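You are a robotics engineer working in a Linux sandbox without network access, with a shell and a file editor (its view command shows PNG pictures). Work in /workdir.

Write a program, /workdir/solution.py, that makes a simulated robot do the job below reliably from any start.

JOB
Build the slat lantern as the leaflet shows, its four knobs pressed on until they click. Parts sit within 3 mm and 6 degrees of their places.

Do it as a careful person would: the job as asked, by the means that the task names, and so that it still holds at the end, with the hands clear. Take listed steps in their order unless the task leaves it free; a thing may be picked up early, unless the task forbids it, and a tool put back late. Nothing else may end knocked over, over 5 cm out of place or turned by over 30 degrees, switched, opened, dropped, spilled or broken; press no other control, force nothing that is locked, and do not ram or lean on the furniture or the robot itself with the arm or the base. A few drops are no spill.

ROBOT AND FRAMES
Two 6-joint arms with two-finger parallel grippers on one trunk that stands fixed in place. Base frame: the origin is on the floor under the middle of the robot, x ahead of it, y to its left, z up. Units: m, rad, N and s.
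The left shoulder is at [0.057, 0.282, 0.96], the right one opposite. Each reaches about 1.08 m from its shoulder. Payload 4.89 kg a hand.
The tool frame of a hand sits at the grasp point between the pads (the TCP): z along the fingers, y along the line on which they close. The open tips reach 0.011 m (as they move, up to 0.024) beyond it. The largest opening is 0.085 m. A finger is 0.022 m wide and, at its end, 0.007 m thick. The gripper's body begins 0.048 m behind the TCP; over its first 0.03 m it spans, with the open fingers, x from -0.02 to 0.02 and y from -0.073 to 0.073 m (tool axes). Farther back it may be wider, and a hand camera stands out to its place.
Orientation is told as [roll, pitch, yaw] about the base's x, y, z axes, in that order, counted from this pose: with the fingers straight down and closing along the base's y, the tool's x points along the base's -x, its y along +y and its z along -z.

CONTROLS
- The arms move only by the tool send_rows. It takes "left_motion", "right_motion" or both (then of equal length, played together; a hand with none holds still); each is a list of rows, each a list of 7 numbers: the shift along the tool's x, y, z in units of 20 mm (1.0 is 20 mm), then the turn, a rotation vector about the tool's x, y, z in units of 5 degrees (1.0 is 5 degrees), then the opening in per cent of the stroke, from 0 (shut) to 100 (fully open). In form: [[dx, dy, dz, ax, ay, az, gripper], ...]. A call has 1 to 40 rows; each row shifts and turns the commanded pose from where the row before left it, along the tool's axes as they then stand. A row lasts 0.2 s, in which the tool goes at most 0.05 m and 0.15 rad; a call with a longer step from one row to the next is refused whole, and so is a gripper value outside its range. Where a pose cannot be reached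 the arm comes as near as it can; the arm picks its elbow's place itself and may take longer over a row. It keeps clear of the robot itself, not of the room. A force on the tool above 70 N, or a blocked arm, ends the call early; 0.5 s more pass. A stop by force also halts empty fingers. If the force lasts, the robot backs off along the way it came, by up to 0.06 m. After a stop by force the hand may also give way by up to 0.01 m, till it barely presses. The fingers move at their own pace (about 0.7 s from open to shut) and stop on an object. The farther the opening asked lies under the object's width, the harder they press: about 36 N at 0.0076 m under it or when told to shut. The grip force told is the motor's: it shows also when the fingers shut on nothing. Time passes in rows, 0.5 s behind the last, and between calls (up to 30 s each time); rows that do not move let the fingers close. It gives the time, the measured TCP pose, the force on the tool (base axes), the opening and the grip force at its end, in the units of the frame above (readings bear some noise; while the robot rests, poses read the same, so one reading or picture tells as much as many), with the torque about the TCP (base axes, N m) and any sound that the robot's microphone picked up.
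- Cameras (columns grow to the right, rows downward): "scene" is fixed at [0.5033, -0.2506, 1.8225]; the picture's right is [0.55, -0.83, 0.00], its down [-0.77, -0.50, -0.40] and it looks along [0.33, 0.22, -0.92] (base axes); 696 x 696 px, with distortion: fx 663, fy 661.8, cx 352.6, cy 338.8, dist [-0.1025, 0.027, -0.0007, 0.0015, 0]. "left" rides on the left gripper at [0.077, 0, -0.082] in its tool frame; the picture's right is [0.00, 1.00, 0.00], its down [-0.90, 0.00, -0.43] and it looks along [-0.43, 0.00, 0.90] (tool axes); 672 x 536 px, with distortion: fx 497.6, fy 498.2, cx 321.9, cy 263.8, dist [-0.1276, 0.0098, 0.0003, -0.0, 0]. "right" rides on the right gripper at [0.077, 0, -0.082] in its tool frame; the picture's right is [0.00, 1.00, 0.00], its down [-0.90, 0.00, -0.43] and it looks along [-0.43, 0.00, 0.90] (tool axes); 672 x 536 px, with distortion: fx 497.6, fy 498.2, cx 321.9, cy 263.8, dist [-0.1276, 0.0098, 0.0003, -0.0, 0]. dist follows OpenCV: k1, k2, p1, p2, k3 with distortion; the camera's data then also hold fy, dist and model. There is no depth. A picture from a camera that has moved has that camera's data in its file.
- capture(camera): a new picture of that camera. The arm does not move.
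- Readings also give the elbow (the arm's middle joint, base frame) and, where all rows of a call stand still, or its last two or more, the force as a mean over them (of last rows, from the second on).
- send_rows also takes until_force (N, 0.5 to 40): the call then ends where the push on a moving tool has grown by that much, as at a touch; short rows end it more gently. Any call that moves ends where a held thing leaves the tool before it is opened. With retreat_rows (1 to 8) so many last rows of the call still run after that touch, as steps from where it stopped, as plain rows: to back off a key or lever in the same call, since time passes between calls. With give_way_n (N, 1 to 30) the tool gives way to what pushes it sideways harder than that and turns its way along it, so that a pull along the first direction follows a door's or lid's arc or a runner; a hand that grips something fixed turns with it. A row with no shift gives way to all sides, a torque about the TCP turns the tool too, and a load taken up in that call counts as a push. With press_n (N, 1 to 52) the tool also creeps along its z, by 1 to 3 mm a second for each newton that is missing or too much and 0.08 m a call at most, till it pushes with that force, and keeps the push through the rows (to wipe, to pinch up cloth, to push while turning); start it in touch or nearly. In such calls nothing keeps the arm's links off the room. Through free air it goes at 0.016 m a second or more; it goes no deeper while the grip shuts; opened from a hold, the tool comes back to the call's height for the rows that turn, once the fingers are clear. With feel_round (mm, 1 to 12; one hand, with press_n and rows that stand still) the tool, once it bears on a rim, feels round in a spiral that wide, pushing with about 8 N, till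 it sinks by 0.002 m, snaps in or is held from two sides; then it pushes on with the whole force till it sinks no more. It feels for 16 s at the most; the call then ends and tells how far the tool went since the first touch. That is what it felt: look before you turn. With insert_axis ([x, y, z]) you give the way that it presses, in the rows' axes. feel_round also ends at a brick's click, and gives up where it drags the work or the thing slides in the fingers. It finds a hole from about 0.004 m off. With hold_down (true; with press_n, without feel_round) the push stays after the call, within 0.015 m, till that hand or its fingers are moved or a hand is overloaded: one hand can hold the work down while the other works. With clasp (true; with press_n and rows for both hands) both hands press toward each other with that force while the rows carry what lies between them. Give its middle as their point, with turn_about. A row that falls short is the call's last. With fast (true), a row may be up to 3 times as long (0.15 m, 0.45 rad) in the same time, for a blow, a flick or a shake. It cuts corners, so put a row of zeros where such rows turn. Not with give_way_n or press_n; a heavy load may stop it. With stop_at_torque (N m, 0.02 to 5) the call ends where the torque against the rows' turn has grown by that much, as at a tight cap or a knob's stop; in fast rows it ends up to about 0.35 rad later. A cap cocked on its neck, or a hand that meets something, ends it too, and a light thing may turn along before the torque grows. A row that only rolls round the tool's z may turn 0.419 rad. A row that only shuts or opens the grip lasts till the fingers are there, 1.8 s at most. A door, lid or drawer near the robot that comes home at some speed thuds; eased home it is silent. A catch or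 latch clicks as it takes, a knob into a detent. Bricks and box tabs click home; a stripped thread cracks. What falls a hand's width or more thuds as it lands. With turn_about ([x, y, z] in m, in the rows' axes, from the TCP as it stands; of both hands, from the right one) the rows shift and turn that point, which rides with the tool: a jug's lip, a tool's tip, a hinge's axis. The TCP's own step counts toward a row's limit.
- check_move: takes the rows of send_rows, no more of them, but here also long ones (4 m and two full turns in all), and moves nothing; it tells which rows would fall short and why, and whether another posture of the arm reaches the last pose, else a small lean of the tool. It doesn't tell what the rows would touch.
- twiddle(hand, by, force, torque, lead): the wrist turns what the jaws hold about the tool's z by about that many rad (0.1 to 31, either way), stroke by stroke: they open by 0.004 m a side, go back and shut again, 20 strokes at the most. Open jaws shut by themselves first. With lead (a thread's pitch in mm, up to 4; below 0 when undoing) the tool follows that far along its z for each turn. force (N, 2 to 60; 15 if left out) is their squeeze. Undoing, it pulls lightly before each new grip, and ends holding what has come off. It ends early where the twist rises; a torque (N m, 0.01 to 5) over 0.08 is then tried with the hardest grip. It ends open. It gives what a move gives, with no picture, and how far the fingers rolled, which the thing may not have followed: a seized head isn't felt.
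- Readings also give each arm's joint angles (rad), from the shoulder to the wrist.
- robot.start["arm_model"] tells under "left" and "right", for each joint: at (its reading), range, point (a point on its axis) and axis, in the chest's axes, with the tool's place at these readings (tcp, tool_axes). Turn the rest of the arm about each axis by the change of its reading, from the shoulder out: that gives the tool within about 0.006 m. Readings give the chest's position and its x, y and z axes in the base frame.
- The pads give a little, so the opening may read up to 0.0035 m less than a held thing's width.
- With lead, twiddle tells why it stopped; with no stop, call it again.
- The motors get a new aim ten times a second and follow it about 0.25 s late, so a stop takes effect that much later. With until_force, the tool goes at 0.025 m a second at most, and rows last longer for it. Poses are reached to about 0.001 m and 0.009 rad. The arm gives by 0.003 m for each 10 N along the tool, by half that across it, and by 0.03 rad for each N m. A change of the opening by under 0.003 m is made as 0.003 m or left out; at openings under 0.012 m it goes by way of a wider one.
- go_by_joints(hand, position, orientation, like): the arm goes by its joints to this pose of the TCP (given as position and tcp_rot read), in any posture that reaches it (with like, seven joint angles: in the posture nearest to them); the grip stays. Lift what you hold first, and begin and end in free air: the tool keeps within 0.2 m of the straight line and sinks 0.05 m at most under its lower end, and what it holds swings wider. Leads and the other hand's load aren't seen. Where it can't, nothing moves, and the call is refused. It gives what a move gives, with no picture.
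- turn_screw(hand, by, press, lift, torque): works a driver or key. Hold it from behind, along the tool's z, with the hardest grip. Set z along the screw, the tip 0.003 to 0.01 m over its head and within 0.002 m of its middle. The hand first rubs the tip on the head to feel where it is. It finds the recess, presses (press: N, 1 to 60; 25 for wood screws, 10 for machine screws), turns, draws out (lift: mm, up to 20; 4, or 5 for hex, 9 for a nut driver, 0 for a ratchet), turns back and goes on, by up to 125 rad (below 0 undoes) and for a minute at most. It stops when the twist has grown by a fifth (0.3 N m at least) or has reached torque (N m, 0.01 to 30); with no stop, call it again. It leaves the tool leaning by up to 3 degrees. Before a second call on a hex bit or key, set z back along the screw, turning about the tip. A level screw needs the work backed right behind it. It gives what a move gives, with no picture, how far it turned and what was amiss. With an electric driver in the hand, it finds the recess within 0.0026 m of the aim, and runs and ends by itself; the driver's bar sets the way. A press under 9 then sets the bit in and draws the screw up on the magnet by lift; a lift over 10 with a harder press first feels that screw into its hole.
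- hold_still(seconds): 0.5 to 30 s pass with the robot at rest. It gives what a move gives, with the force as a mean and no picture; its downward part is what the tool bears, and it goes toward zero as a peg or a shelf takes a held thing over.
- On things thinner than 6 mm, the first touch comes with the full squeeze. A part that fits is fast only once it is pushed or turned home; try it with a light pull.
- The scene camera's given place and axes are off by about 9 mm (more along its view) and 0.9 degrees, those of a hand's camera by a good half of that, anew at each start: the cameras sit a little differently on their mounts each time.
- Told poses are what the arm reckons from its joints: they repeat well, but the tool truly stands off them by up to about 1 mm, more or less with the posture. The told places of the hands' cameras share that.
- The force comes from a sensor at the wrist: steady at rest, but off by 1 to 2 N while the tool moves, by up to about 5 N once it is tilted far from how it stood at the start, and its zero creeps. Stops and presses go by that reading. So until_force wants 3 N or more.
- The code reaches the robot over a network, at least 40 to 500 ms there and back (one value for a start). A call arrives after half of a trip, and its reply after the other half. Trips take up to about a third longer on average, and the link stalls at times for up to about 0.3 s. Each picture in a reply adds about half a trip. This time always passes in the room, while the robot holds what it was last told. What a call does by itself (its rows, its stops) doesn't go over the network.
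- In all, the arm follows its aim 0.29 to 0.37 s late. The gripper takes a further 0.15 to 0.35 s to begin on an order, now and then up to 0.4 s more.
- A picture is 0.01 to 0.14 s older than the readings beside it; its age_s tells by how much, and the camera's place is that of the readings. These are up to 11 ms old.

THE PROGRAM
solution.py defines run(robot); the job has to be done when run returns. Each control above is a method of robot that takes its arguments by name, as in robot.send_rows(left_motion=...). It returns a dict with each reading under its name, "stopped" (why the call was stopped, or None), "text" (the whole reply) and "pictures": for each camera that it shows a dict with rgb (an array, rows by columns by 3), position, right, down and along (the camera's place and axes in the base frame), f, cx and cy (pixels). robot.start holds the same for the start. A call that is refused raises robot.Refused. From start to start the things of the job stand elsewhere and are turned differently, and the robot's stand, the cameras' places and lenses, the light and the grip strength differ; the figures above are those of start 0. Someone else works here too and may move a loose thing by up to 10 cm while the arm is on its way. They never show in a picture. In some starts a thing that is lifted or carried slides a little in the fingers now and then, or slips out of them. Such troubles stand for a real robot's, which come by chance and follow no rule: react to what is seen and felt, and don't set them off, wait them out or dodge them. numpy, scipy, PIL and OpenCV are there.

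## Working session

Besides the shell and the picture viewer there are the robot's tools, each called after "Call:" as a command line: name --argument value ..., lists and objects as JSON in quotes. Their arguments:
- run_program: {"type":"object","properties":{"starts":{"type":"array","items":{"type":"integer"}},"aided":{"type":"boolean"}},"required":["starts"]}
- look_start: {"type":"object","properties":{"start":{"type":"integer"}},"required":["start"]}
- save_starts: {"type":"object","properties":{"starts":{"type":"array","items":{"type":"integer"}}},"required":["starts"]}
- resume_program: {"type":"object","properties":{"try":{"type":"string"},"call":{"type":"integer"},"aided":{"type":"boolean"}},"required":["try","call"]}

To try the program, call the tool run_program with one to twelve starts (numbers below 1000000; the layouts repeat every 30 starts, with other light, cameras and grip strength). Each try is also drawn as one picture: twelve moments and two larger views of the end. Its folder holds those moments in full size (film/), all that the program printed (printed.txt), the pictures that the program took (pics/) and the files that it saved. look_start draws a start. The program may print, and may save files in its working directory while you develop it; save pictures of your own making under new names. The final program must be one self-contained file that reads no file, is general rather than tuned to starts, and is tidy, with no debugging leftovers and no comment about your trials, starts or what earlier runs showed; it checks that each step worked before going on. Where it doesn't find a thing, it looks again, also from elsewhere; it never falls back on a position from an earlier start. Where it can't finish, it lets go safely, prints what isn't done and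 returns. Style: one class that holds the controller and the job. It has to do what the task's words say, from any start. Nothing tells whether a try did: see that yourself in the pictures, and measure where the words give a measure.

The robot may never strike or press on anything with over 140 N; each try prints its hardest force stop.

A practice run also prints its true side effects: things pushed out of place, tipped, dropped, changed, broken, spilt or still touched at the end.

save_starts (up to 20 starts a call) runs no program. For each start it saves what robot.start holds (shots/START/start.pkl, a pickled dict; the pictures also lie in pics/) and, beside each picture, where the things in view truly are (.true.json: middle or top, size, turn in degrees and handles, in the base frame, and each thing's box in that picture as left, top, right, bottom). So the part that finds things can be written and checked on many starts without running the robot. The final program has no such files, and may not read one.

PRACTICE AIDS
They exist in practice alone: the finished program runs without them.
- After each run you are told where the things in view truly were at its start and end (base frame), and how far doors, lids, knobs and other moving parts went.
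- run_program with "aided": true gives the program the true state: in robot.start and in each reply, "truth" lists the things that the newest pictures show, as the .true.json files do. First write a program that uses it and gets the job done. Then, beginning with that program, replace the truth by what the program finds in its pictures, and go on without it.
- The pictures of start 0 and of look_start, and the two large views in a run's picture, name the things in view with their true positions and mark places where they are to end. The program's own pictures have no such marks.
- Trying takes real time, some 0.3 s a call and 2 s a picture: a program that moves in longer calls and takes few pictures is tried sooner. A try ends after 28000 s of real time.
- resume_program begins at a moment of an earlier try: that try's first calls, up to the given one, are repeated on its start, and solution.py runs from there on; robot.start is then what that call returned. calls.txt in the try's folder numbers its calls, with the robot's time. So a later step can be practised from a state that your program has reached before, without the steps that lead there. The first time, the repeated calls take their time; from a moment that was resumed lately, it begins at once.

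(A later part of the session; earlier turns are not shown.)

View /workdir/tmp/b.png

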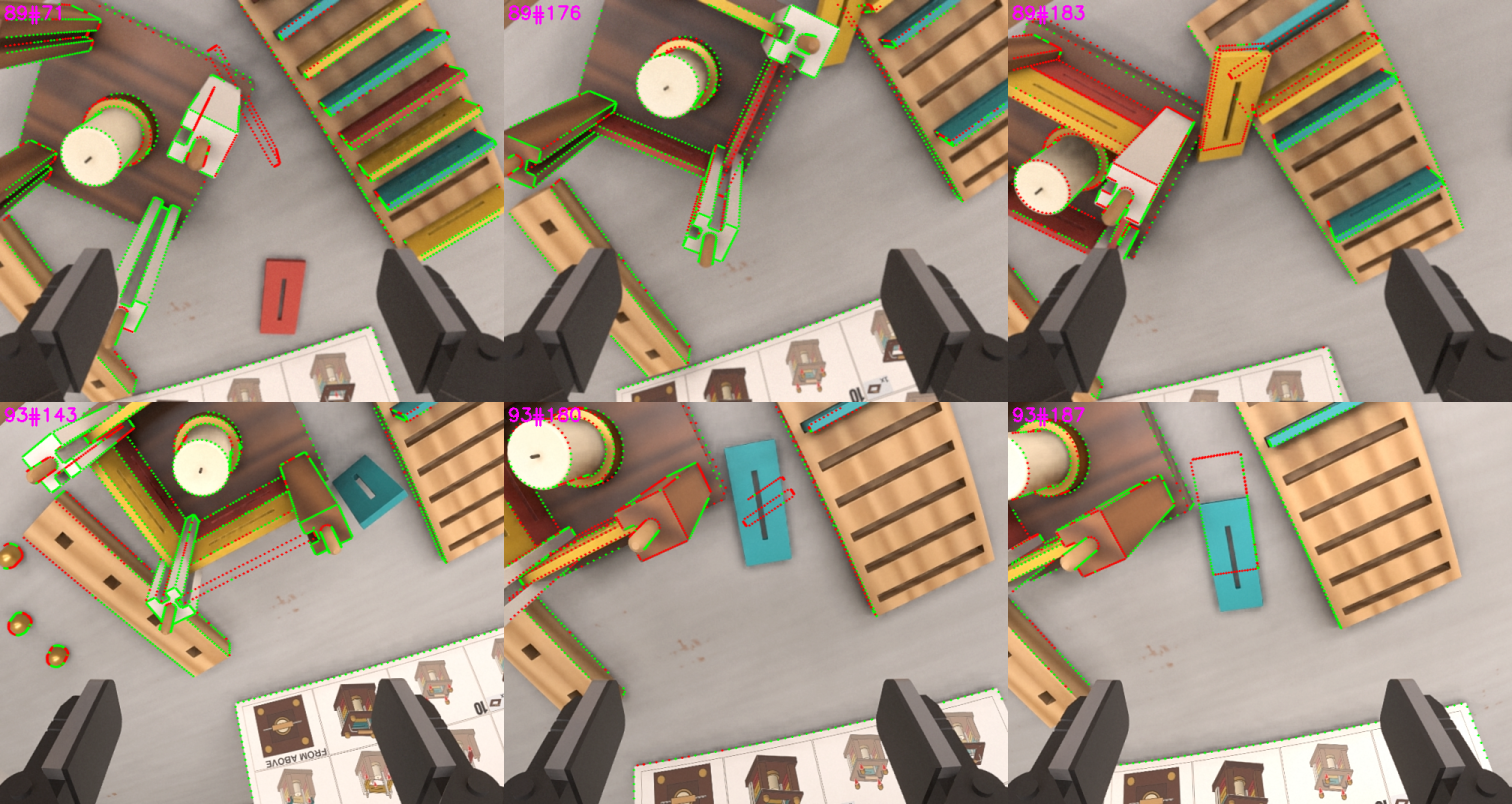

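```bash
cd /workdir/dev; ls; wc -l p*.py; cat mk.sh; cat p1_geometry.py
```

```text
dv.py
e1.py
e10.py
e2.py
e3.py
e4.py
e5.py
e6.py
e7.py
ed.py
ex4.py
ex_lib.py
hook.py
layouts.pkl
mk.sh
mock.py
mock2.py
mock3.py
near.py
old
ortho.py
p1_geometry.py
p2_parts.py
p3_vision.py
p4_search.py
p5.v5.bak
p5_arm.py
p6_job.py
p6_job.v4.bak
p6_job.v5.bak
scen.py
scen2.py
sup.py
sv.py
t10.py
t11.py
t12.py
t13.out
t13.py
t14.py
t15.py
t20.py
t21.py
t22.py
t23.py
t24.py
t25.py
t26.py
t27.py
t28.py
t30.py
t31.py
t32.py
t33.py
t40.py
t41.py
t42.py
t43.py
t44.py
t45.py
t46.py
t47.py
t48.py
t49.py
t50.py
t51.py
t8.py
t9.py
tr.sh
util.py
   244 p1_geometry.py
   185 p2_parts.py
   199 p3_vision.py
   319 p4_search.py
   230 p5_arm.py
   840 p6_job.py
  2017 total
#!/bin/bash
cd /workdir/dev
if [ "$1" = final ]; then cat p[1-9]_*.py > ../solution.py; else cat p[1-9]_*.py hook.py > ../solution.py; fi
python -m py_compile ../solution.py && wc -l ../solution.py
"""Builds the slat lantern with two arms, guided by the hand cameras and by touch."""
import functools
import itertools
from types import SimpleNamespace as Record

import cv2
import numpy as np
from scipy.spatial.transform import Rotation

MM = 0.001
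DEG = np.pi / 180
X, Y, Z = np.eye(3)


# ---------------------------------------------------------------- poses (4 x 4 matrices)

def shift(x=0.0, y=0.0, z=0.0):
    pose = np.eye(4)
    pose[:3, 3] = x, y, z
    return pose


def turn(axis, angle):
    pose = np.eye(4)
    pose[:3, :3] = cv2.Rodrigues(np.asarray(axis, float) * angle)[0]
    return pose


def screw(twist):
    """The pose of a shift (first three numbers) and a rotation vector (last three)."""
    return shift(*twist[:3]) @ turn(twist[3:], 1.0)


def twist_of(pose):
    return np.r_[pose[:3, 3], Rotation.from_matrix(pose[:3, :3]).as_rotvec()]


def inv(pose):
    out = np.eye(4)
    out[:3, :3] = pose[:3, :3].T
    out[:3, 3] = -pose[:3, :3].T @ pose[:3, 3]
    return out


def apply(pose, points):
    """Points moved by one pose, or by each of several."""
    origin = pose[..., :3, 3]
    return np.asarray(points) @ np.swapaxes(pose[..., :3, :3], -1, -2) + (origin if pose.ndim == 2 else origin[:, None])


def spot(pose):
    return pose[:3, 3].copy()


def moved_to(pose, point):
    out = pose.copy()
    out[:3, 3] = point
    return out


def raised(pose, height):
    return shift(z=height) @ pose


def heading(pose):
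    return np.arctan2(pose[1, 0], pose[0, 0])


def lean(pose):
    return np.arccos(np.clip(abs(pose[2, 2]), 0, 1))


def angle_between(a, b):
    return np.arccos(np.clip((np.sum(a[:3, :3] * b[:3, :3]) - 1) / 2, -1, 1))


def norm(v):
    return np.linalg.norm(v, axis=-1)


def unit(v):
    return v / np.maximum(norm(v), 1e-12)[..., None]


# ---------------------------------------------------------------- shapes
# A shape has solids (boxes and cylinders) and balls that fill them, for hiding and clearance;
# edges (points with tangents); and lathes (round surfaces, whose outline depends on the eye).

def box(x, y, z, paint=None, pose=np.eye(4)):
    lo, hi = np.sort(np.array([x, y, z], float)).T * MM
    return Record(pose=pose @ shift(*(lo + hi) / 2), half=(hi - lo) / 2, round=False, paint=paint)


def rod(radius, z, paint=None, pose=np.eye(4)):
    half = np.array([radius, radius, (z[1] - z[0]) / 2]) * MM
    return Record(pose=pose @ shift(z=(z[0] + z[1]) / 2 * MM), half=half, round=True, paint=paint)


def line(a, b, step=4.0, weight=1.0, trim=0.8):
    """Edge samples [point, tangent, weight] between two points given in mm."""
    a, b = np.array(a, float), np.array(b, float)
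    length = norm(b - a)
    count = max(2, int(round(length / step)))
    along = trim + (np.arange(count) + 0.5) / count * (length - 2 * trim)
    tangent = (b - a) / length
    return np.c_[(a + along[:, None] * tangent) * MM, np.tile(tangent, (count, 1)), np.full(count, weight)]


def loop(corners, z, **options):
    return np.vstack([line((*a, z), (*b, z), **options) for a, b in zip(corners, np.roll(corners, -1, 0))])


def rectangle(half_x, half_y, x=0.0, y=0.0):
    return np.array([(-1, -1), (1, -1), (1, 1), (-1, 1)]) * (half_x, half_y) + (x, y)


def prism(corners, z, foot=0.3, **options):
    """The edges of an upright prism; those of its foot lie in shadow and count less."""
    uprights = [line((*c, z[0]), (*c, z[1]), **options) for c in corners]
    return np.vstack([loop(corners, z[1], **options), loop(corners, z[0], **{**options, "weight": foot}), *uprights])


def circle(radius, z, x=0.0, y=0.0, count=40, weight=1.0, pose=np.eye(4)):
    a = (np.arange(count) + 0.5) * 2 * np.pi / count
    points = np.c_[x + radius * np.cos(a), y + radius * np.sin(a), np.full(count, z)] * MM
    return np.c_[apply(pose, points), np.c_[-np.sin(a), np.cos(a), 0 * a] @ pose[:3, :3].T, np.full(count, weight)]


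def lathe(profile, step=2.0, pose=np.eye(4)):
    """A round surface from its profile, a list of (radius, height) in mm."""
    profile = np.array(profile, float)
    samples = np.vstack([line((a[0], 0, a[1]), (b[0], 0, b[1]), step, trim=0) for a, b in zip(profile, profile[1:])])
    normals = unit(np.diff(profile, axis=0))[:, ::-1] * (1, -1)
    return Record(pose=pose, r=samples[:, 0], z=samples[:, 2], dr=samples[:, 3], dz=samples[:, 5],
                  bends=[(circle(*bend), below, above) for bend, below, above in zip(profile[1:-1], normals, normals[1:])])


def balls_in(solid, largest):
    """Balls [centre, radius] that fill a solid's outer layer."""
    radius = min(solid.half.min(), largest)
    core = solid.half - radius
    axes = [np.linspace(-c, c, int(np.ceil(2 * c / max(1.7 * radius, 0.75 * largest) - 1e-6)) + 1) for c in core]
    centres = np.array(list(itertools.product(*axes)))
    centres = centres[(np.abs(centres) > core - 1e-6).any(1)]
    if solid.round:
        centres[:, :2] = unit(centres[:, :2]) * np.abs(centres[:, :2]).max(1, keepdims=True)
    return np.c_[apply(solid.pose, centres), np.full(len(centres), radius)]


def shape(solids, edges=(), lathes=(), ball=8 * MM):
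    balls = [balls_in(solid, ball) for solid in solids]
    return Record(solids=pack(solids), paints=[solid.paint for solid in solids], lathes=lathes,
                  edges=np.vstack([np.zeros((0, 7)), *edges]), balls=np.vstack(balls),
                  ball_paints=np.repeat([str(solid.paint) for solid in solids], [len(b) for b in balls]))


def pack(solids):
    return Record(pose=np.array([s.pose for s in solids]).reshape(-1, 4, 4),
                  half=np.array([s.half for s in solids]).reshape(-1, 3),
                  round=np.array([s.round for s in solids], bool))


def solids_of(things):
    """The solids of these things, in the frame that their poses are given in."""
    if not things:
        return pack([])
    return Record(pose=np.concatenate([t.pose @ t.shape.solids.pose for t in things]),
                  half=np.concatenate([t.shape.solids.half for t in things]),
                  round=np.concatenate([t.shape.solids.round for t in things]))


def carried_balls(pose, form):
    return np.c_[apply(pose, form.balls[:, :3]), form.balls[:, 3]]


def moved_edges(pose, edges):
    return np.c_[apply(pose, edges[:, :3]), edges[:, 3:6] @ pose[:3, :3].T, edges[:, 6]]


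def merged(things):
    """One shape for several things, in the frame of the first."""
    parts = [Record(shape=t.shape, pose=inv(things[0].pose) @ t.pose) for t in things]
    return Record(solids=solids_of(parts), paints=[paint for p in parts for paint in p.shape.paints],
                  lathes=[Record(**{**vars(surface), "pose": p.pose @ surface.pose}) for p in parts for surface in p.shape.lathes],
                  edges=np.vstack([moved_edges(p.pose, p.shape.edges) for p in parts]),
                  balls=np.vstack([carried_balls(p.pose, p.shape) for p in parts]),
                  ball_paints=np.concatenate([p.shape.ball_paints for p in parts]))


def local_points(solids, points):
    """Points in the frame of each solid: an array of solids by points by 3."""
    return (points[None] - solids.pose[:, None, :3, 3]) @ solids.pose[:, :3, :3]


def distances(solids, points):
    """Signed distances, solids by points."""
    p = np.abs(local_points(solids, points))
    q = p - solids.half[:, None]
    q[solids.round, :, 0] = norm(p[solids.round, :, :2]) - solids.half[solids.round, None, 0]
    q[solids.round, :, 1] = -1
    return norm(np.maximum(q, 0)) + np.minimum(q.max(-1), 0)


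def hidden(solids, eye, points, grow):
    """Which points the solids, grown by so much, hide from the eye."""
    if not len(solids.half) or not len(points):
        return np.zeros(len(points), bool)
    start = local_points(solids, eye[None])
    ray = local_points(solids, points) - start
    ray[np.abs(ray) < 1e-9] = 1e-9
    half = solids.half[:, None] + grow
    a, b = (-half - start) / ray, (half - start) / ray
    enter, leave = np.minimum(a, b).max(-1), np.maximum(a, b).min(-1)
    r = solids.round
    if r.any():
        s, d = start[r, :, :2], ray[r, :, :2]
        dd, sd = (d * d).sum(-1), (s * d).sum(-1)
        square = sd * sd - dd * ((s * s).sum(-1) - half[r, :, 0] ** 2)
        root = np.sqrt(np.maximum(square, 0))
        enter[r] = np.maximum(enter[r], np.where(square > 0, (-sd - root) / dd, np.inf))
        leave[r] = np.minimum(leave[r], (-sd + root) / dd)
    return ((enter < leave) & (leave > 0) & (enter < 1 - (max(grow, 0) * 3) / norm(points - eye))).any(0)


def outline(form, eye):
    """The edge samples of a shape that can be seen from an eye given in its frame."""
    rows = [form.edges]
    for surface in form.lathes:
        e = apply(inv(surface.pose), eye)
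        cosine = (surface.r + (e[2] - surface.z) * surface.dr / surface.dz) / max(norm(e[:2]), 1e-9)
        ok = np.abs(cosine) < 1
        r, z, dr, dz = surface.r[ok], surface.z[ok], surface.dr[ok], surface.dz[ok]
        found = []
        for side in (-1, 1):
            a = np.arctan2(e[1], e[0]) + side * np.arccos(cosine[ok])
            points = np.c_[r * np.cos(a), r * np.sin(a), z]
            tangents = unit(np.cross(np.c_[dz * np.cos(a), dz * np.sin(a), -dr], points - e))
            found.append(np.c_[points, tangents, np.ones(len(r))])
        for ring, below, above in surface.bends:
            sight = np.c_[((e - ring[:, :3])[:, :2] * unit(ring[:, :2])).sum(1), e[2] - ring[:, 2]]
            found.append(ring[(sight @ below) * (sight @ above) < 0])
        rows.append(moved_edges(surface.pose, np.vstack(found)))
    rows = np.vstack(rows)
    return rows[~hidden(form.solids, eye, rows[:, :3], -0.15 * MM)]
```

```bash
cd /workdir/dev; cat p2_parts.py
```

```text
# ---------------------------------------------------------------- the parts
# Shapes are given in mm. Each has its origin in the middle of its foot, a post at its shoulder.

TABLE_TOP = 0.74
BASE_TOP = 28 * MM
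RECESS_DEPTH = 4 * MM
DISH_FLOOR = 4 * MM
POST_TOP = 120 * MM
TENON = 17 * MM
PIN = 26 * MM
SLAT_HEIGHT = 39 * MM
FRAME_TOP = 12 * MM
HANDLE = 50 * MM
KNOB_HEIGHT = 24 * MM
SOCKETS = rectangle(55, 55)
POST_PLACES = [shift(x * MM, 0, 26 * MM) for x in (-93, -31, 31, 93)]
SLAT_PLACES = [shift(31 * k * MM, 0, 6 * MM) @ turn(Z, 90 * DEG) for k in range(-4, 5)]
LAYERS = "red", "yellow", "teal"


def base_shape():
    return shape([box((-75, 75), (-75, 75), (0, 28), "walnut")],
                 [prism(rectangle(74.9, 74.9), (0, 28), step=6), circle(26.85, 28, weight=0.5),
                  *[loop(rectangle(6.5, 6.5, *centre), 28, step=1.5, weight=2) for centre in SOCKETS]])


def post_shape(paint, grooves):
    """A post with a groove in its +x face and, if it has two, one in its +y face."""
    p, g, b, top = 11.85, 3.8, 5.9, 120
    corners = [(-p, -p), (p, -p), *([(p, -g), (b, -g), (b, g), (p, g)] if grooves else []), (p, p)]
    plan = [((-p, b), (-p, b)), ((b, p), (-p, -g)), ((b, p), (g, p))]
    if grooves == 2:
        corners += [(g, p), (g, b), (-g, b), (-g, p)]
        plan += [((-p, -g), (b, p)), ((g, b), (b, p))]
    else:
        plan += [((-p, b), (b, p))]
    corners = np.array(corners + [(-p, p)])
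    solids = [box(x, y, (0, top), paint) for x, y in plan]
    solids += [box((-6, 6), (-6, 6), (-17, 0), "beech"), rod(3.5, (top, 146), "beech")]
    edges = [loop(corners, top, step=1.2, trim=0.6), loop(corners, 0, step=1.2, trim=0.6, weight=0.7),
             *[line((*c, 0), (*c, top), weight=1 if np.abs(c).min() == p else 0.4) for c in corners],
             prism(rectangle(6, 6), (0, -17), foot=0.1, step=2, weight=0.5), circle(3.5, top, count=16, weight=0.5)]
    return shape(solids, edges, [lathe([(3.5, top), (3.5, 142.4), (1.3, 146)], 1.3)])


def slat_shape(paint):
    l, t, h = 48.2, 2.85, 39
    edges = [line((-l, y, z), (l, y, z), 3) for y in (-t, t) for z in (0, h)]
    edges += [line((x, -t, z), (x, t, z), 0.6) for x in (-l, l) for z in (0, h)]
    edges += [line((*c, 0), (*c, h), 2.5) for c in rectangle(l, t)]
    return shape([box((-l, l), (-t, t), (0, h), paint)], edges)


def frame_shape():
    """The top frame; its handle runs along x."""
    handle = shift(z=HANDLE) @ turn(Y, 90 * DEG)
    solids = [box(x, y, (0, 12), "walnut") for s in (-1, 1) for x, y in (((-75, 75), (40 * s, 75 * s)), ((40 * s, 75 * s), (-40, 40)))]
    solids += [rod(8, (-31.5, 31.5), "beech", handle), rod(2, (-55, 55), None, handle),
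               *[rod(2, (12, 50), None, shift(x * MM)) for x in (-55, 55)]]
    edges = [prism(rectangle(74.9, 74.9), (0, 12), step=5), prism(rectangle(40, 40), (0, 12), step=5),
             *[circle(4.2, 12, *centre, count=24) for centre in SOCKETS],
             *[circle(8, z, count=16, weight=0.5, pose=handle) for z in (-31.3, 31.3)]]
    return shape(solids, edges, [lathe([(8, -31), (8, 31)], 3, handle)])


def knob_shape():
    profile = [(9, 0), (10.93, 1.9), (10.93, 15.5), (8.5, 21), (5.3, 23.2), (0.5, 24)]
    return shape([rod(9, (0, 20), "brass"), rod(10.93, (1.9, 15.5), "brass"), rod(5.3, (20, 23.3), "brass")],
                 [circle(9, 0)], [lathe(profile, 1.2)], 5 * MM)


def dish_shape():
    return shape([rod(25.1, (0, 19.6), "brass"), rod(26, (0.9, 19.1), "brass")],
                 [circle(20.15, 19.6, weight=0.6), circle(25.55, 19.55, count=50, weight=0.3)],
                 [lathe([(25.1, 0), (26, 0.9), (26, 19.1), (25.1, 20)])])


def candle_shape():
    return shape([rod(18.8, (0, 68.5), "wax"), rod(1, (68.5, 77))], [circle(18.7, 68.5, weight=0.7), circle(18.7, 0.8, weight=0.5)],
                 [lathe([(18.8, 1), (18.8, 68)], 3)])


def post_rack_shape():
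    return shape([box((-125, 125), (-28, 28), (0, 26), "beech")], [prism(rectangle(124.8, 27.9), (0, 25.8))])


def slat_rack_shape():
    return shape([box((-140, 140), (-57, 57), (0, 16), "beech")], [prism(rectangle(139.8, 56.9), (0, 15.7))], ball=12 * MM)


def leaflet_shape():
    """A board that leans back along +x from its lower edge, on a prop."""
    board = shift(z=5.5 * MM) @ turn(Y, 30 * DEG)
    corners = apply(board, np.array([(0, -210, 0), (0, 210, 0), (0, 210, 297), (0, -210, 297)]) * MM) / MM
    return shape([box((0, 4), (-210, 210), (0, 297), "paper", board), box((100, 180), (-210, 210), (0, 160))],
                 [line(a, b, 8) for a, b in zip(corners, np.roll(corners, -1, 0))], ball=0.04)


def table_shape():
    """The table top, from the middle of its near edge, and the wall beyond its right end."""
    return shape([box((0, 700), (-698, 698), (-60, 0)), box((-900, 900), (-745, -1000), (-700, 1500))],
                 [line((0, -690, 0), (0, 690, 0), 20), *[line((10, y, 0), (500, y, 0), 8) for y in (-698, 698)]], ball=1)


def tip_reach(width):
    """How far the fingertips stand out beyond the TCP at this opening."""
    return np.sqrt((57.15 * MM) ** 2 - (width / 2 - 5.67 * MM) ** 2) - 32.66 * MM


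@functools.lru_cache(256)
def gripper_shape(width):
    """The gripper in its tool frame, with the edges of the finger pads."""
    tip = tip_reach(width) / MM
    solids = [box((-19, 19), (-24, 24), (-48, -66)), box((-19, 19), (-43, 43), (-66, -97)),
              box((-54, -35), (-18, 18), (-84, -130))]
    edges = []
    for side in (-1, 1):
        face, skin, outer, spine, knuckle = side * (width / 2 / MM + np.array([0.05, 1.65, 6.65, 13, 32]))
        solids += [box((-11, 11), (face, outer), (tip - 37.7, tip - 2)), box((-8, 8), (face, outer), (tip - 6.6, tip)),
                   box((-7.5, 7.5), (outer, spine), (tip - 40, tip - 6.5)), box((-13, 13), (face + side, spine + side * 2), (tip - 39, -55)),
                   box((-13, 13), (spine, knuckle), (tip - 42, tip - 56))]
        top, foot = np.array([knuckle - side * 5, tip - 51]), np.array([side * 62, -78])
        slant = turn(X, np.arctan2(*(top - foot) * (-1, 1)))
        solids.append(box((-14, 14), (-7, 7), (-7, norm(top - foot) + 3), pose=shift(0, *foot * MM) @ slant))
        edges += [line((11, skin, tip - 32.7), (11, skin, tip - 4.8), 1), line((11, outer, tip - 29.7), (11, outer, tip - 4.8), 1),
                  line((9.4, face, tip - 1.22), (9.4, outer, tip - 1.22), 0.5), line((-11, face, tip - 37.66), (-11, face, tip - 4.8), 1),
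                  line((-6.2, face, tip), (6.2, face, tip), 1), line((-11, face, tip - 37.66), (-11, skin + side * 1.5, tip - 37.66), 0.5, trim=0.5)]
    return shape(solids, edges, ball=9 * MM)


CAMERA_MOUNT = shift(0.077, 0, -0.082) @ turn(Y, -25.5 * DEG) @ turn(Z, 90 * DEG)
CAMERA = shape([box((-13, 13), (-13, 13), (-26, 0)), box((-6, 6), (0, 50), (-27, -15))])
UPRIGHT = np.eye(4)
LYING = {"candle": shift(-34 * MM, 0, 19 * MM) @ turn(Y, 90 * DEG), "knob": shift(-11 * MM, 0, 11 * MM) @ turn(Y, 90 * DEG),
         "post": shift(-60 * MM, 0, 12 * MM) @ turn(Y, 90 * DEG), "slat": shift(0, 19.5 * MM, 2.85 * MM) @ turn(X, 90 * DEG)}
ON_END = shift(-19.5 * MM, 0, 48.2 * MM) @ turn(Y, 90 * DEG)


def kind(form, *rests):
    """A kind of thing. Each rest is a way in which it lies on the table, with the range of headings to try (degrees)."""
    return Record(shape=form, rests=rests)


def round_kind(form, lying):
    return kind(form, (UPRIGHT, 0, 0), *[(lying, yaw, yaw) for yaw in range(0, 360, 20)])


KINDS = {
    "table": kind(table_shape()),
    "leaflet": kind(leaflet_shape(), (UPRIGHT, -28, 30)),
    "base": kind(base_shape(), (UPRIGHT, -45, 45)),
    "frame": kind(frame_shape(), (UPRIGHT, 0, 180)),
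    "post rack": kind(post_rack_shape(), (UPRIGHT, -90, 90)),
    "slat rack": kind(slat_rack_shape(), (UPRIGHT, -90, 90)),
    "dish": kind(dish_shape(), (UPRIGHT, 0, 0)),
    "candle": round_kind(candle_shape(), LYING["candle"]),
    "knob": round_kind(knob_shape(), LYING["knob"]),
    "corner post": kind(post_shape("white", 2)),
    "door post": kind(post_shape("walnut", 1)),
    "any post": kind(post_shape("any post", 0)),
    "any slat": kind(slat_shape("any slat")),
    **{f"{paint} slat": kind(slat_shape(paint)) for paint in LAYERS},
}
ROUND = "dish", "candle", "knob"
STOCK = {"post rack": ("any post", POST_PLACES), "slat rack": ("any slat", SLAT_PLACES)}


def new_thing(name, pose, on=None):
    """A thing on the table, or on another thing that it moves with."""
    return Record(name=name, shape=KINDS[name].shape, pose=pose, on=on)


def family(thing):
    return thing.name.split()[-1]


def fallen(thing):
    return lean(thing.pose) > 20 * DEG


def flipped(thing, pose):
    """The pose of a post or slat that fills the same room upside down."""
    return pose @ shift(z=POST_TOP if family(thing) == "post" else SLAT_HEIGHT) @ turn(X, np.pi)
```

```bash
cd /workdir/dev; cat p3_vision.py
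```

```text
# ---------------------------------------------------------------- fitting shapes to pictures

GAMMA = 2.2
FAINT_EDGE = 2.5     # grey levels a pixel
EDGE_NOISE = 1.0     # pixels; neighbouring samples err alike


def make_view(picture, tool, width, mount):
    """A hand camera's picture, with the pose and the opening of its hand."""
    rgb = picture["rgb"].astype(np.float32)
    return Record(rgb=rgb, image=cv2.GaussianBlur((rgb / 255) ** GAMMA, (0, 0), 0.6), edges=edge_field(rgb),
                  heed=np.ones(rgb.shape[:2], np.float32), upright_weight=1, paints=None,
                  focal=np.array([picture["f"], picture["fy"]]), centre=np.array([picture["cx"], picture["cy"]]), dist=picture["dist"],
                  tool=tool, mount=mount, gripper=Record(shape=gripper_shape(round(width, 4)), pose=tool))


def project(view, points):
    """Pixels of points given in the camera's frame."""
    depth = np.maximum(points[..., 2], 1e-3)
    x, y = points[..., 0] / depth, points[..., 1] / depth
    k1, k2, p1, p2, k3 = view.dist
    r2 = np.minimum(x * x + y * y, 1.5)
    gain = 1 + r2 * (k1 + r2 * (k2 + r2 * k3))
    u = x * gain + 2 * p1 * x * y + p2 * (r2 + 2 * x * x)
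    v = y * gain + p1 * (r2 + 2 * y * y) + 2 * p2 * x * y
    return np.stack([u, v], -1) * view.focal + view.centre


def camera_of(view):
    return view.tool @ view.mount.pose


def pixels_of(view, points):
    return project(view, apply(inv(camera_of(view)), points))


def in_picture(view, pixels, border):
    return ((pixels > border) & (pixels < np.array(view.image.shape[1::-1]) - 1 - border)).all(-1)


def sample(image, pixels):
    flat = pixels.reshape(-1, pixels.shape[-2], 2).astype(np.float32)
    out = cv2.remap(image, flat[..., 0], flat[..., 1], cv2.INTER_LINEAR, borderMode=cv2.BORDER_REPLICATE)
    return out.reshape(pixels.shape[:-1] + image.shape[2:])


def seen_edges(view, thing, others):
    """The edge samples of a thing that this view should show, with their pixels and normals."""
    camera = camera_of(view)
    rows = outline(thing.shape, apply(inv(thing.pose), spot(camera)))
    to_camera = inv(camera) @ thing.pose
    pixels = project(view, apply(to_camera, rows[:, :3]))
    along = project(view, apply(to_camera, rows[:, :3] + rows[:, 3:6] * MM)) - pixels
    scale = view.focal[0] * MM / np.maximum(apply(to_camera, rows[:, :3])[:, 2], 1e-3)
    ok = in_picture(view, pixels, 5) & (norm(along) > 0.2 * scale)
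    blockers = solids_of([t for t in [*others, view.gripper] if t is not thing])
    ok[ok] = ~hidden(blockers, spot(camera), apply(thing.pose, rows[ok, :3]), 0.6 * MM)
    along = unit(along[ok])
    return Record(view=view, points=rows[ok, :3], weight=rows[ok, 6] * np.maximum(view.upright_weight, along[:, 0] ** 2),
                  pixels=pixels[ok], normals=np.c_[-along[:, 1], along[:, 0]])


def match_edges(edges, span):
    """Finds for each sample the picture's edge within span pixels along its normal."""
    steps = np.arange(-np.ceil(span) - 1.5, np.ceil(span) + 1.6, 0.5)
    along = np.c_[edges.normals[:, 1], -edges.normals[:, 0]]
    grid = edges.pixels[:, None] + steps[None, :, None] * edges.normals[:, None]
    profile = sum(sample(edges.view.image, grid + k * along[:, None]) for k in (-1.5, -0.5, 0.5, 1.5)) / 4
    heed = sample(edges.view.heed, grid[:, 2:-2])
    slope = norm(profile[:, 3:] - profile[:, :-3])
    slope = slope[:, 1:] + slope[:, :-1]
    grey = 255 * profile ** (1 / GAMMA)
    contrast = norm(grey[:, 5:-1] - grey[:, 1:-5]) / 2 * heed[:, 1:-1]
    offsets = steps[2:-2]
    middle = slope[:, 1:-1]
    peak = (middle >= slope[:, :-2]) & (middle > slope[:, 2:])
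    merit = peak * np.sqrt(contrast) * np.exp(-0.5 * (offsets[1:-1] / (0.8 * span)) ** 2)
    best = merit.argmax(1)
    index = np.arange(len(best))
    a, b, c = slope[index, best], slope[index, best + 1], slope[index, best + 2]
    edges.offset = offsets[best + 1] + np.clip(0.25 * (c - a) / np.maximum(2 * b - a - c, 1e-9), -0.5, 0.5)
    edges.strength = np.where(merit.max(1) > 0, contrast[index, best], 0)
    edges.trust = np.clip((edges.strength - FAINT_EDGE) / (3 * FAINT_EDGE), 0, 1)
    edges.found = edges.pixels + edges.offset[:, None] * edges.normals


def fit(jobs, others=(), mount=None, spans=(5, 3, 2, 1.5)):
    """Moves things, and the camera on its mount if given, till their edges match the pictures.

    A job has a thing, its views, and the frame and spread (six numbers) in which it may move.
    Each job gets its support: the share of its edges that the pictures bear out.
    """
    size = 6 * len(jobs) + 6
    spread = np.concatenate([job.spread for job in jobs] + [mount.spread if mount else np.zeros(6)])
    free = spread > 0
    state = np.zeros(size)
    starts = [job.thing.pose for job in jobs]
    mount_start = mount.pose if mount else None
    for span in spans:
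        matched = []
            for view in job.views:
                edges = seen_edges(view, job.thing, others)
                if len(edges.points):
                    match_edges(edges, span)
                    matched.append((k, edges))
        for _ in range(3):
            normal = np.diag(1 / np.where(free, spread, 1) ** 2)
            pull = -normal @ state
            for k, edges in matched:
                job, view = jobs[k], edges.view
                to_camera = inv(camera_of(view))
                world = apply(job.thing.pose, edges.points)
                local = apply(to_camera, world)
                pixels = project(view, local)
                edges.miss = ((edges.found - pixels) * edges.normals).sum(1)
                slope = np.stack([((project(view, local + 1e-5 * axis) - pixels) * edges.normals).sum(1) / 1e-5
                                  for axis in (X, Y, Z)], 1)
                rows = np.zeros((len(local), size))
                in_frame = slope @ (to_camera @ job.frame)[:3, :3]
                rows[:, 6 * k:6 * k + 6] = np.c_[in_frame, np.cross(apply(inv(job.frame), world) - state[6 * k:6 * k + 3], in_frame)]
                if mount is view.mount:
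                    rows[:, -6:] = -np.c_[slope, np.cross(local, slope)]
                weight = edges.weight * edges.trust / (1 + (edges.miss / (0.25 * span)) ** 2) ** 2 / EDGE_NOISE ** 2
                normal += rows.T @ (rows * weight[:, None])
                pull += rows.T @ (weight * edges.miss)
            if free.any():
                state[free] += np.linalg.solve(normal[np.ix_(free, free)], pull[free])
                job.thing.pose = job.frame @ screw(state[6 * k:6 * k + 6]) @ inv(job.frame) @ starts[k]
            if mount:
                mount.pose = mount_start @ screw(state[-6:])
        job.edges = [edges for index, edges in matched if index == k]
        job.seen = sum(e.weight.sum() for e in job.edges)
        job.support = sum((e.weight * np.minimum(1, 3 * e.trust) * (np.abs(e.miss) < 1.0)).sum() for e in job.edges) / max(job.seen, 1e-6)
    return jobs


def job_for(thing, views, spread, frame=None):
    """A fitting job; the spread is given in mm and degrees, about the thing's foot in the base's axes."""
    frame = shift(*spot(thing.pose)) if frame is None else frame
    return Record(thing=thing, views=views, frame=frame, spread=np.array(spread) * np.repeat([MM, DEG], 3))


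def align(job, others=()):
    """Tries a grid of moves within the job's spread and keeps the one that lies best on edges."""
    edge_sets = [e for e in (seen_edges(view, job.thing, others) for view in job.views) if len(e.points)]
    if not edge_sets:
        return
    moves = []
    for edges in edge_sets:
        keep = slice(None, None, max(1, len(edges.points) * len(edge_sets) // 160))
        edges.points, edges.weight, edges.pixels, edges.normals = edges.points[keep], edges.weight[keep], edges.pixels[keep], edges.normals[keep]
        moves.append(np.stack([pixels_of(edges.view, apply(job.frame @ screw(0.01 * job.spread * axis) @ inv(job.frame) @ job.thing.pose, edges.points))
                               - edges.pixels for axis in np.eye(6)]) * 100)
    reach = np.max([np.percentile(norm(move), 80, axis=1) for move in moves], 0)
    counts = np.minimum(np.ceil(reach / 1.6), 14).astype(int)
    while np.prod(2 * counts + 1) > 12000:
        counts[counts.argmax()] -= 1
    grid = np.array(list(itertools.product(*[np.linspace(-1, 1, 2 * n + 1) if n else [0.0] for n in counts])))
    score = 0
    for edges, move in zip(edge_sets, moves):
        pixels = edges.pixels + np.tensordot(grid, move, 1)
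        field = sample(edges.view.edges, pixels)
        nx, ny = edges.normals.T
        across = np.sqrt(np.maximum(field[..., 0] * nx * nx + 2 * field[..., 1] * nx * ny + field[..., 2] * ny * ny, 0))
        score = score + (across / (across + 4 * FAINT_EDGE) * in_picture(edges.view, pixels, 1)) @ edges.weight
    best = grid[(score * (1 - 0.03 * (grid ** 2).mean(1))).argmax()]
    job.thing.pose = job.frame @ screw(best * job.spread) @ inv(job.frame) @ job.thing.pose


def edge_field(image):
    """The colour gradient's structure tensor (xx, xy, yy) at each pixel."""
    smooth = cv2.GaussianBlur(image, (0, 0), 1.0)
    gx, gy = cv2.Scharr(smooth, -1, 1, 0) / 32, cv2.Scharr(smooth, -1, 0, 1) / 32
    return np.dstack([(gx * gx).sum(2), (gx * gy).sum(2), (gy * gy).sum(2)])


def calibrate(views):
    """Finds where a hand's camera sits, from the finger pads in its pictures; tells how well they fit."""
    mount = views[0].mount
    pads = Record(shape=views[0].gripper.shape, pose=np.eye(4))
    in_tool = [Record(**{**vars(view), "tool": np.eye(4), "gripper": pads}) for view in views]
    mount.spread = np.repeat([4 * MM, 0.6 * DEG], 3)
    best = 0, CAMERA_MOUNT
    for height in (0, 8, -8, 16, -16, 4, -4, 12, -12):
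        mount.pose = shift(z=height * MM) @ CAMERA_MOUNT
        for spread in ((12, 12, 6), (3, 2, 5), (1, 1, 2)):
            align(job_for(pads, in_tool, [*spread, 0, 0, 0]))
            mount.pose, pads.pose = inv(pads.pose) @ mount.pose, np.eye(4)
        job, = fit([job_for(pads, in_tool, [0] * 6)], mount=mount, spans=(5, 4, 3, 2, 1.5))
        best = max(best, (job.support, mount.pose), key=lambda entry: entry[0])
        if best[0] > 0.95:
            break
    mount.pose = best[1]
    return best[0]
```

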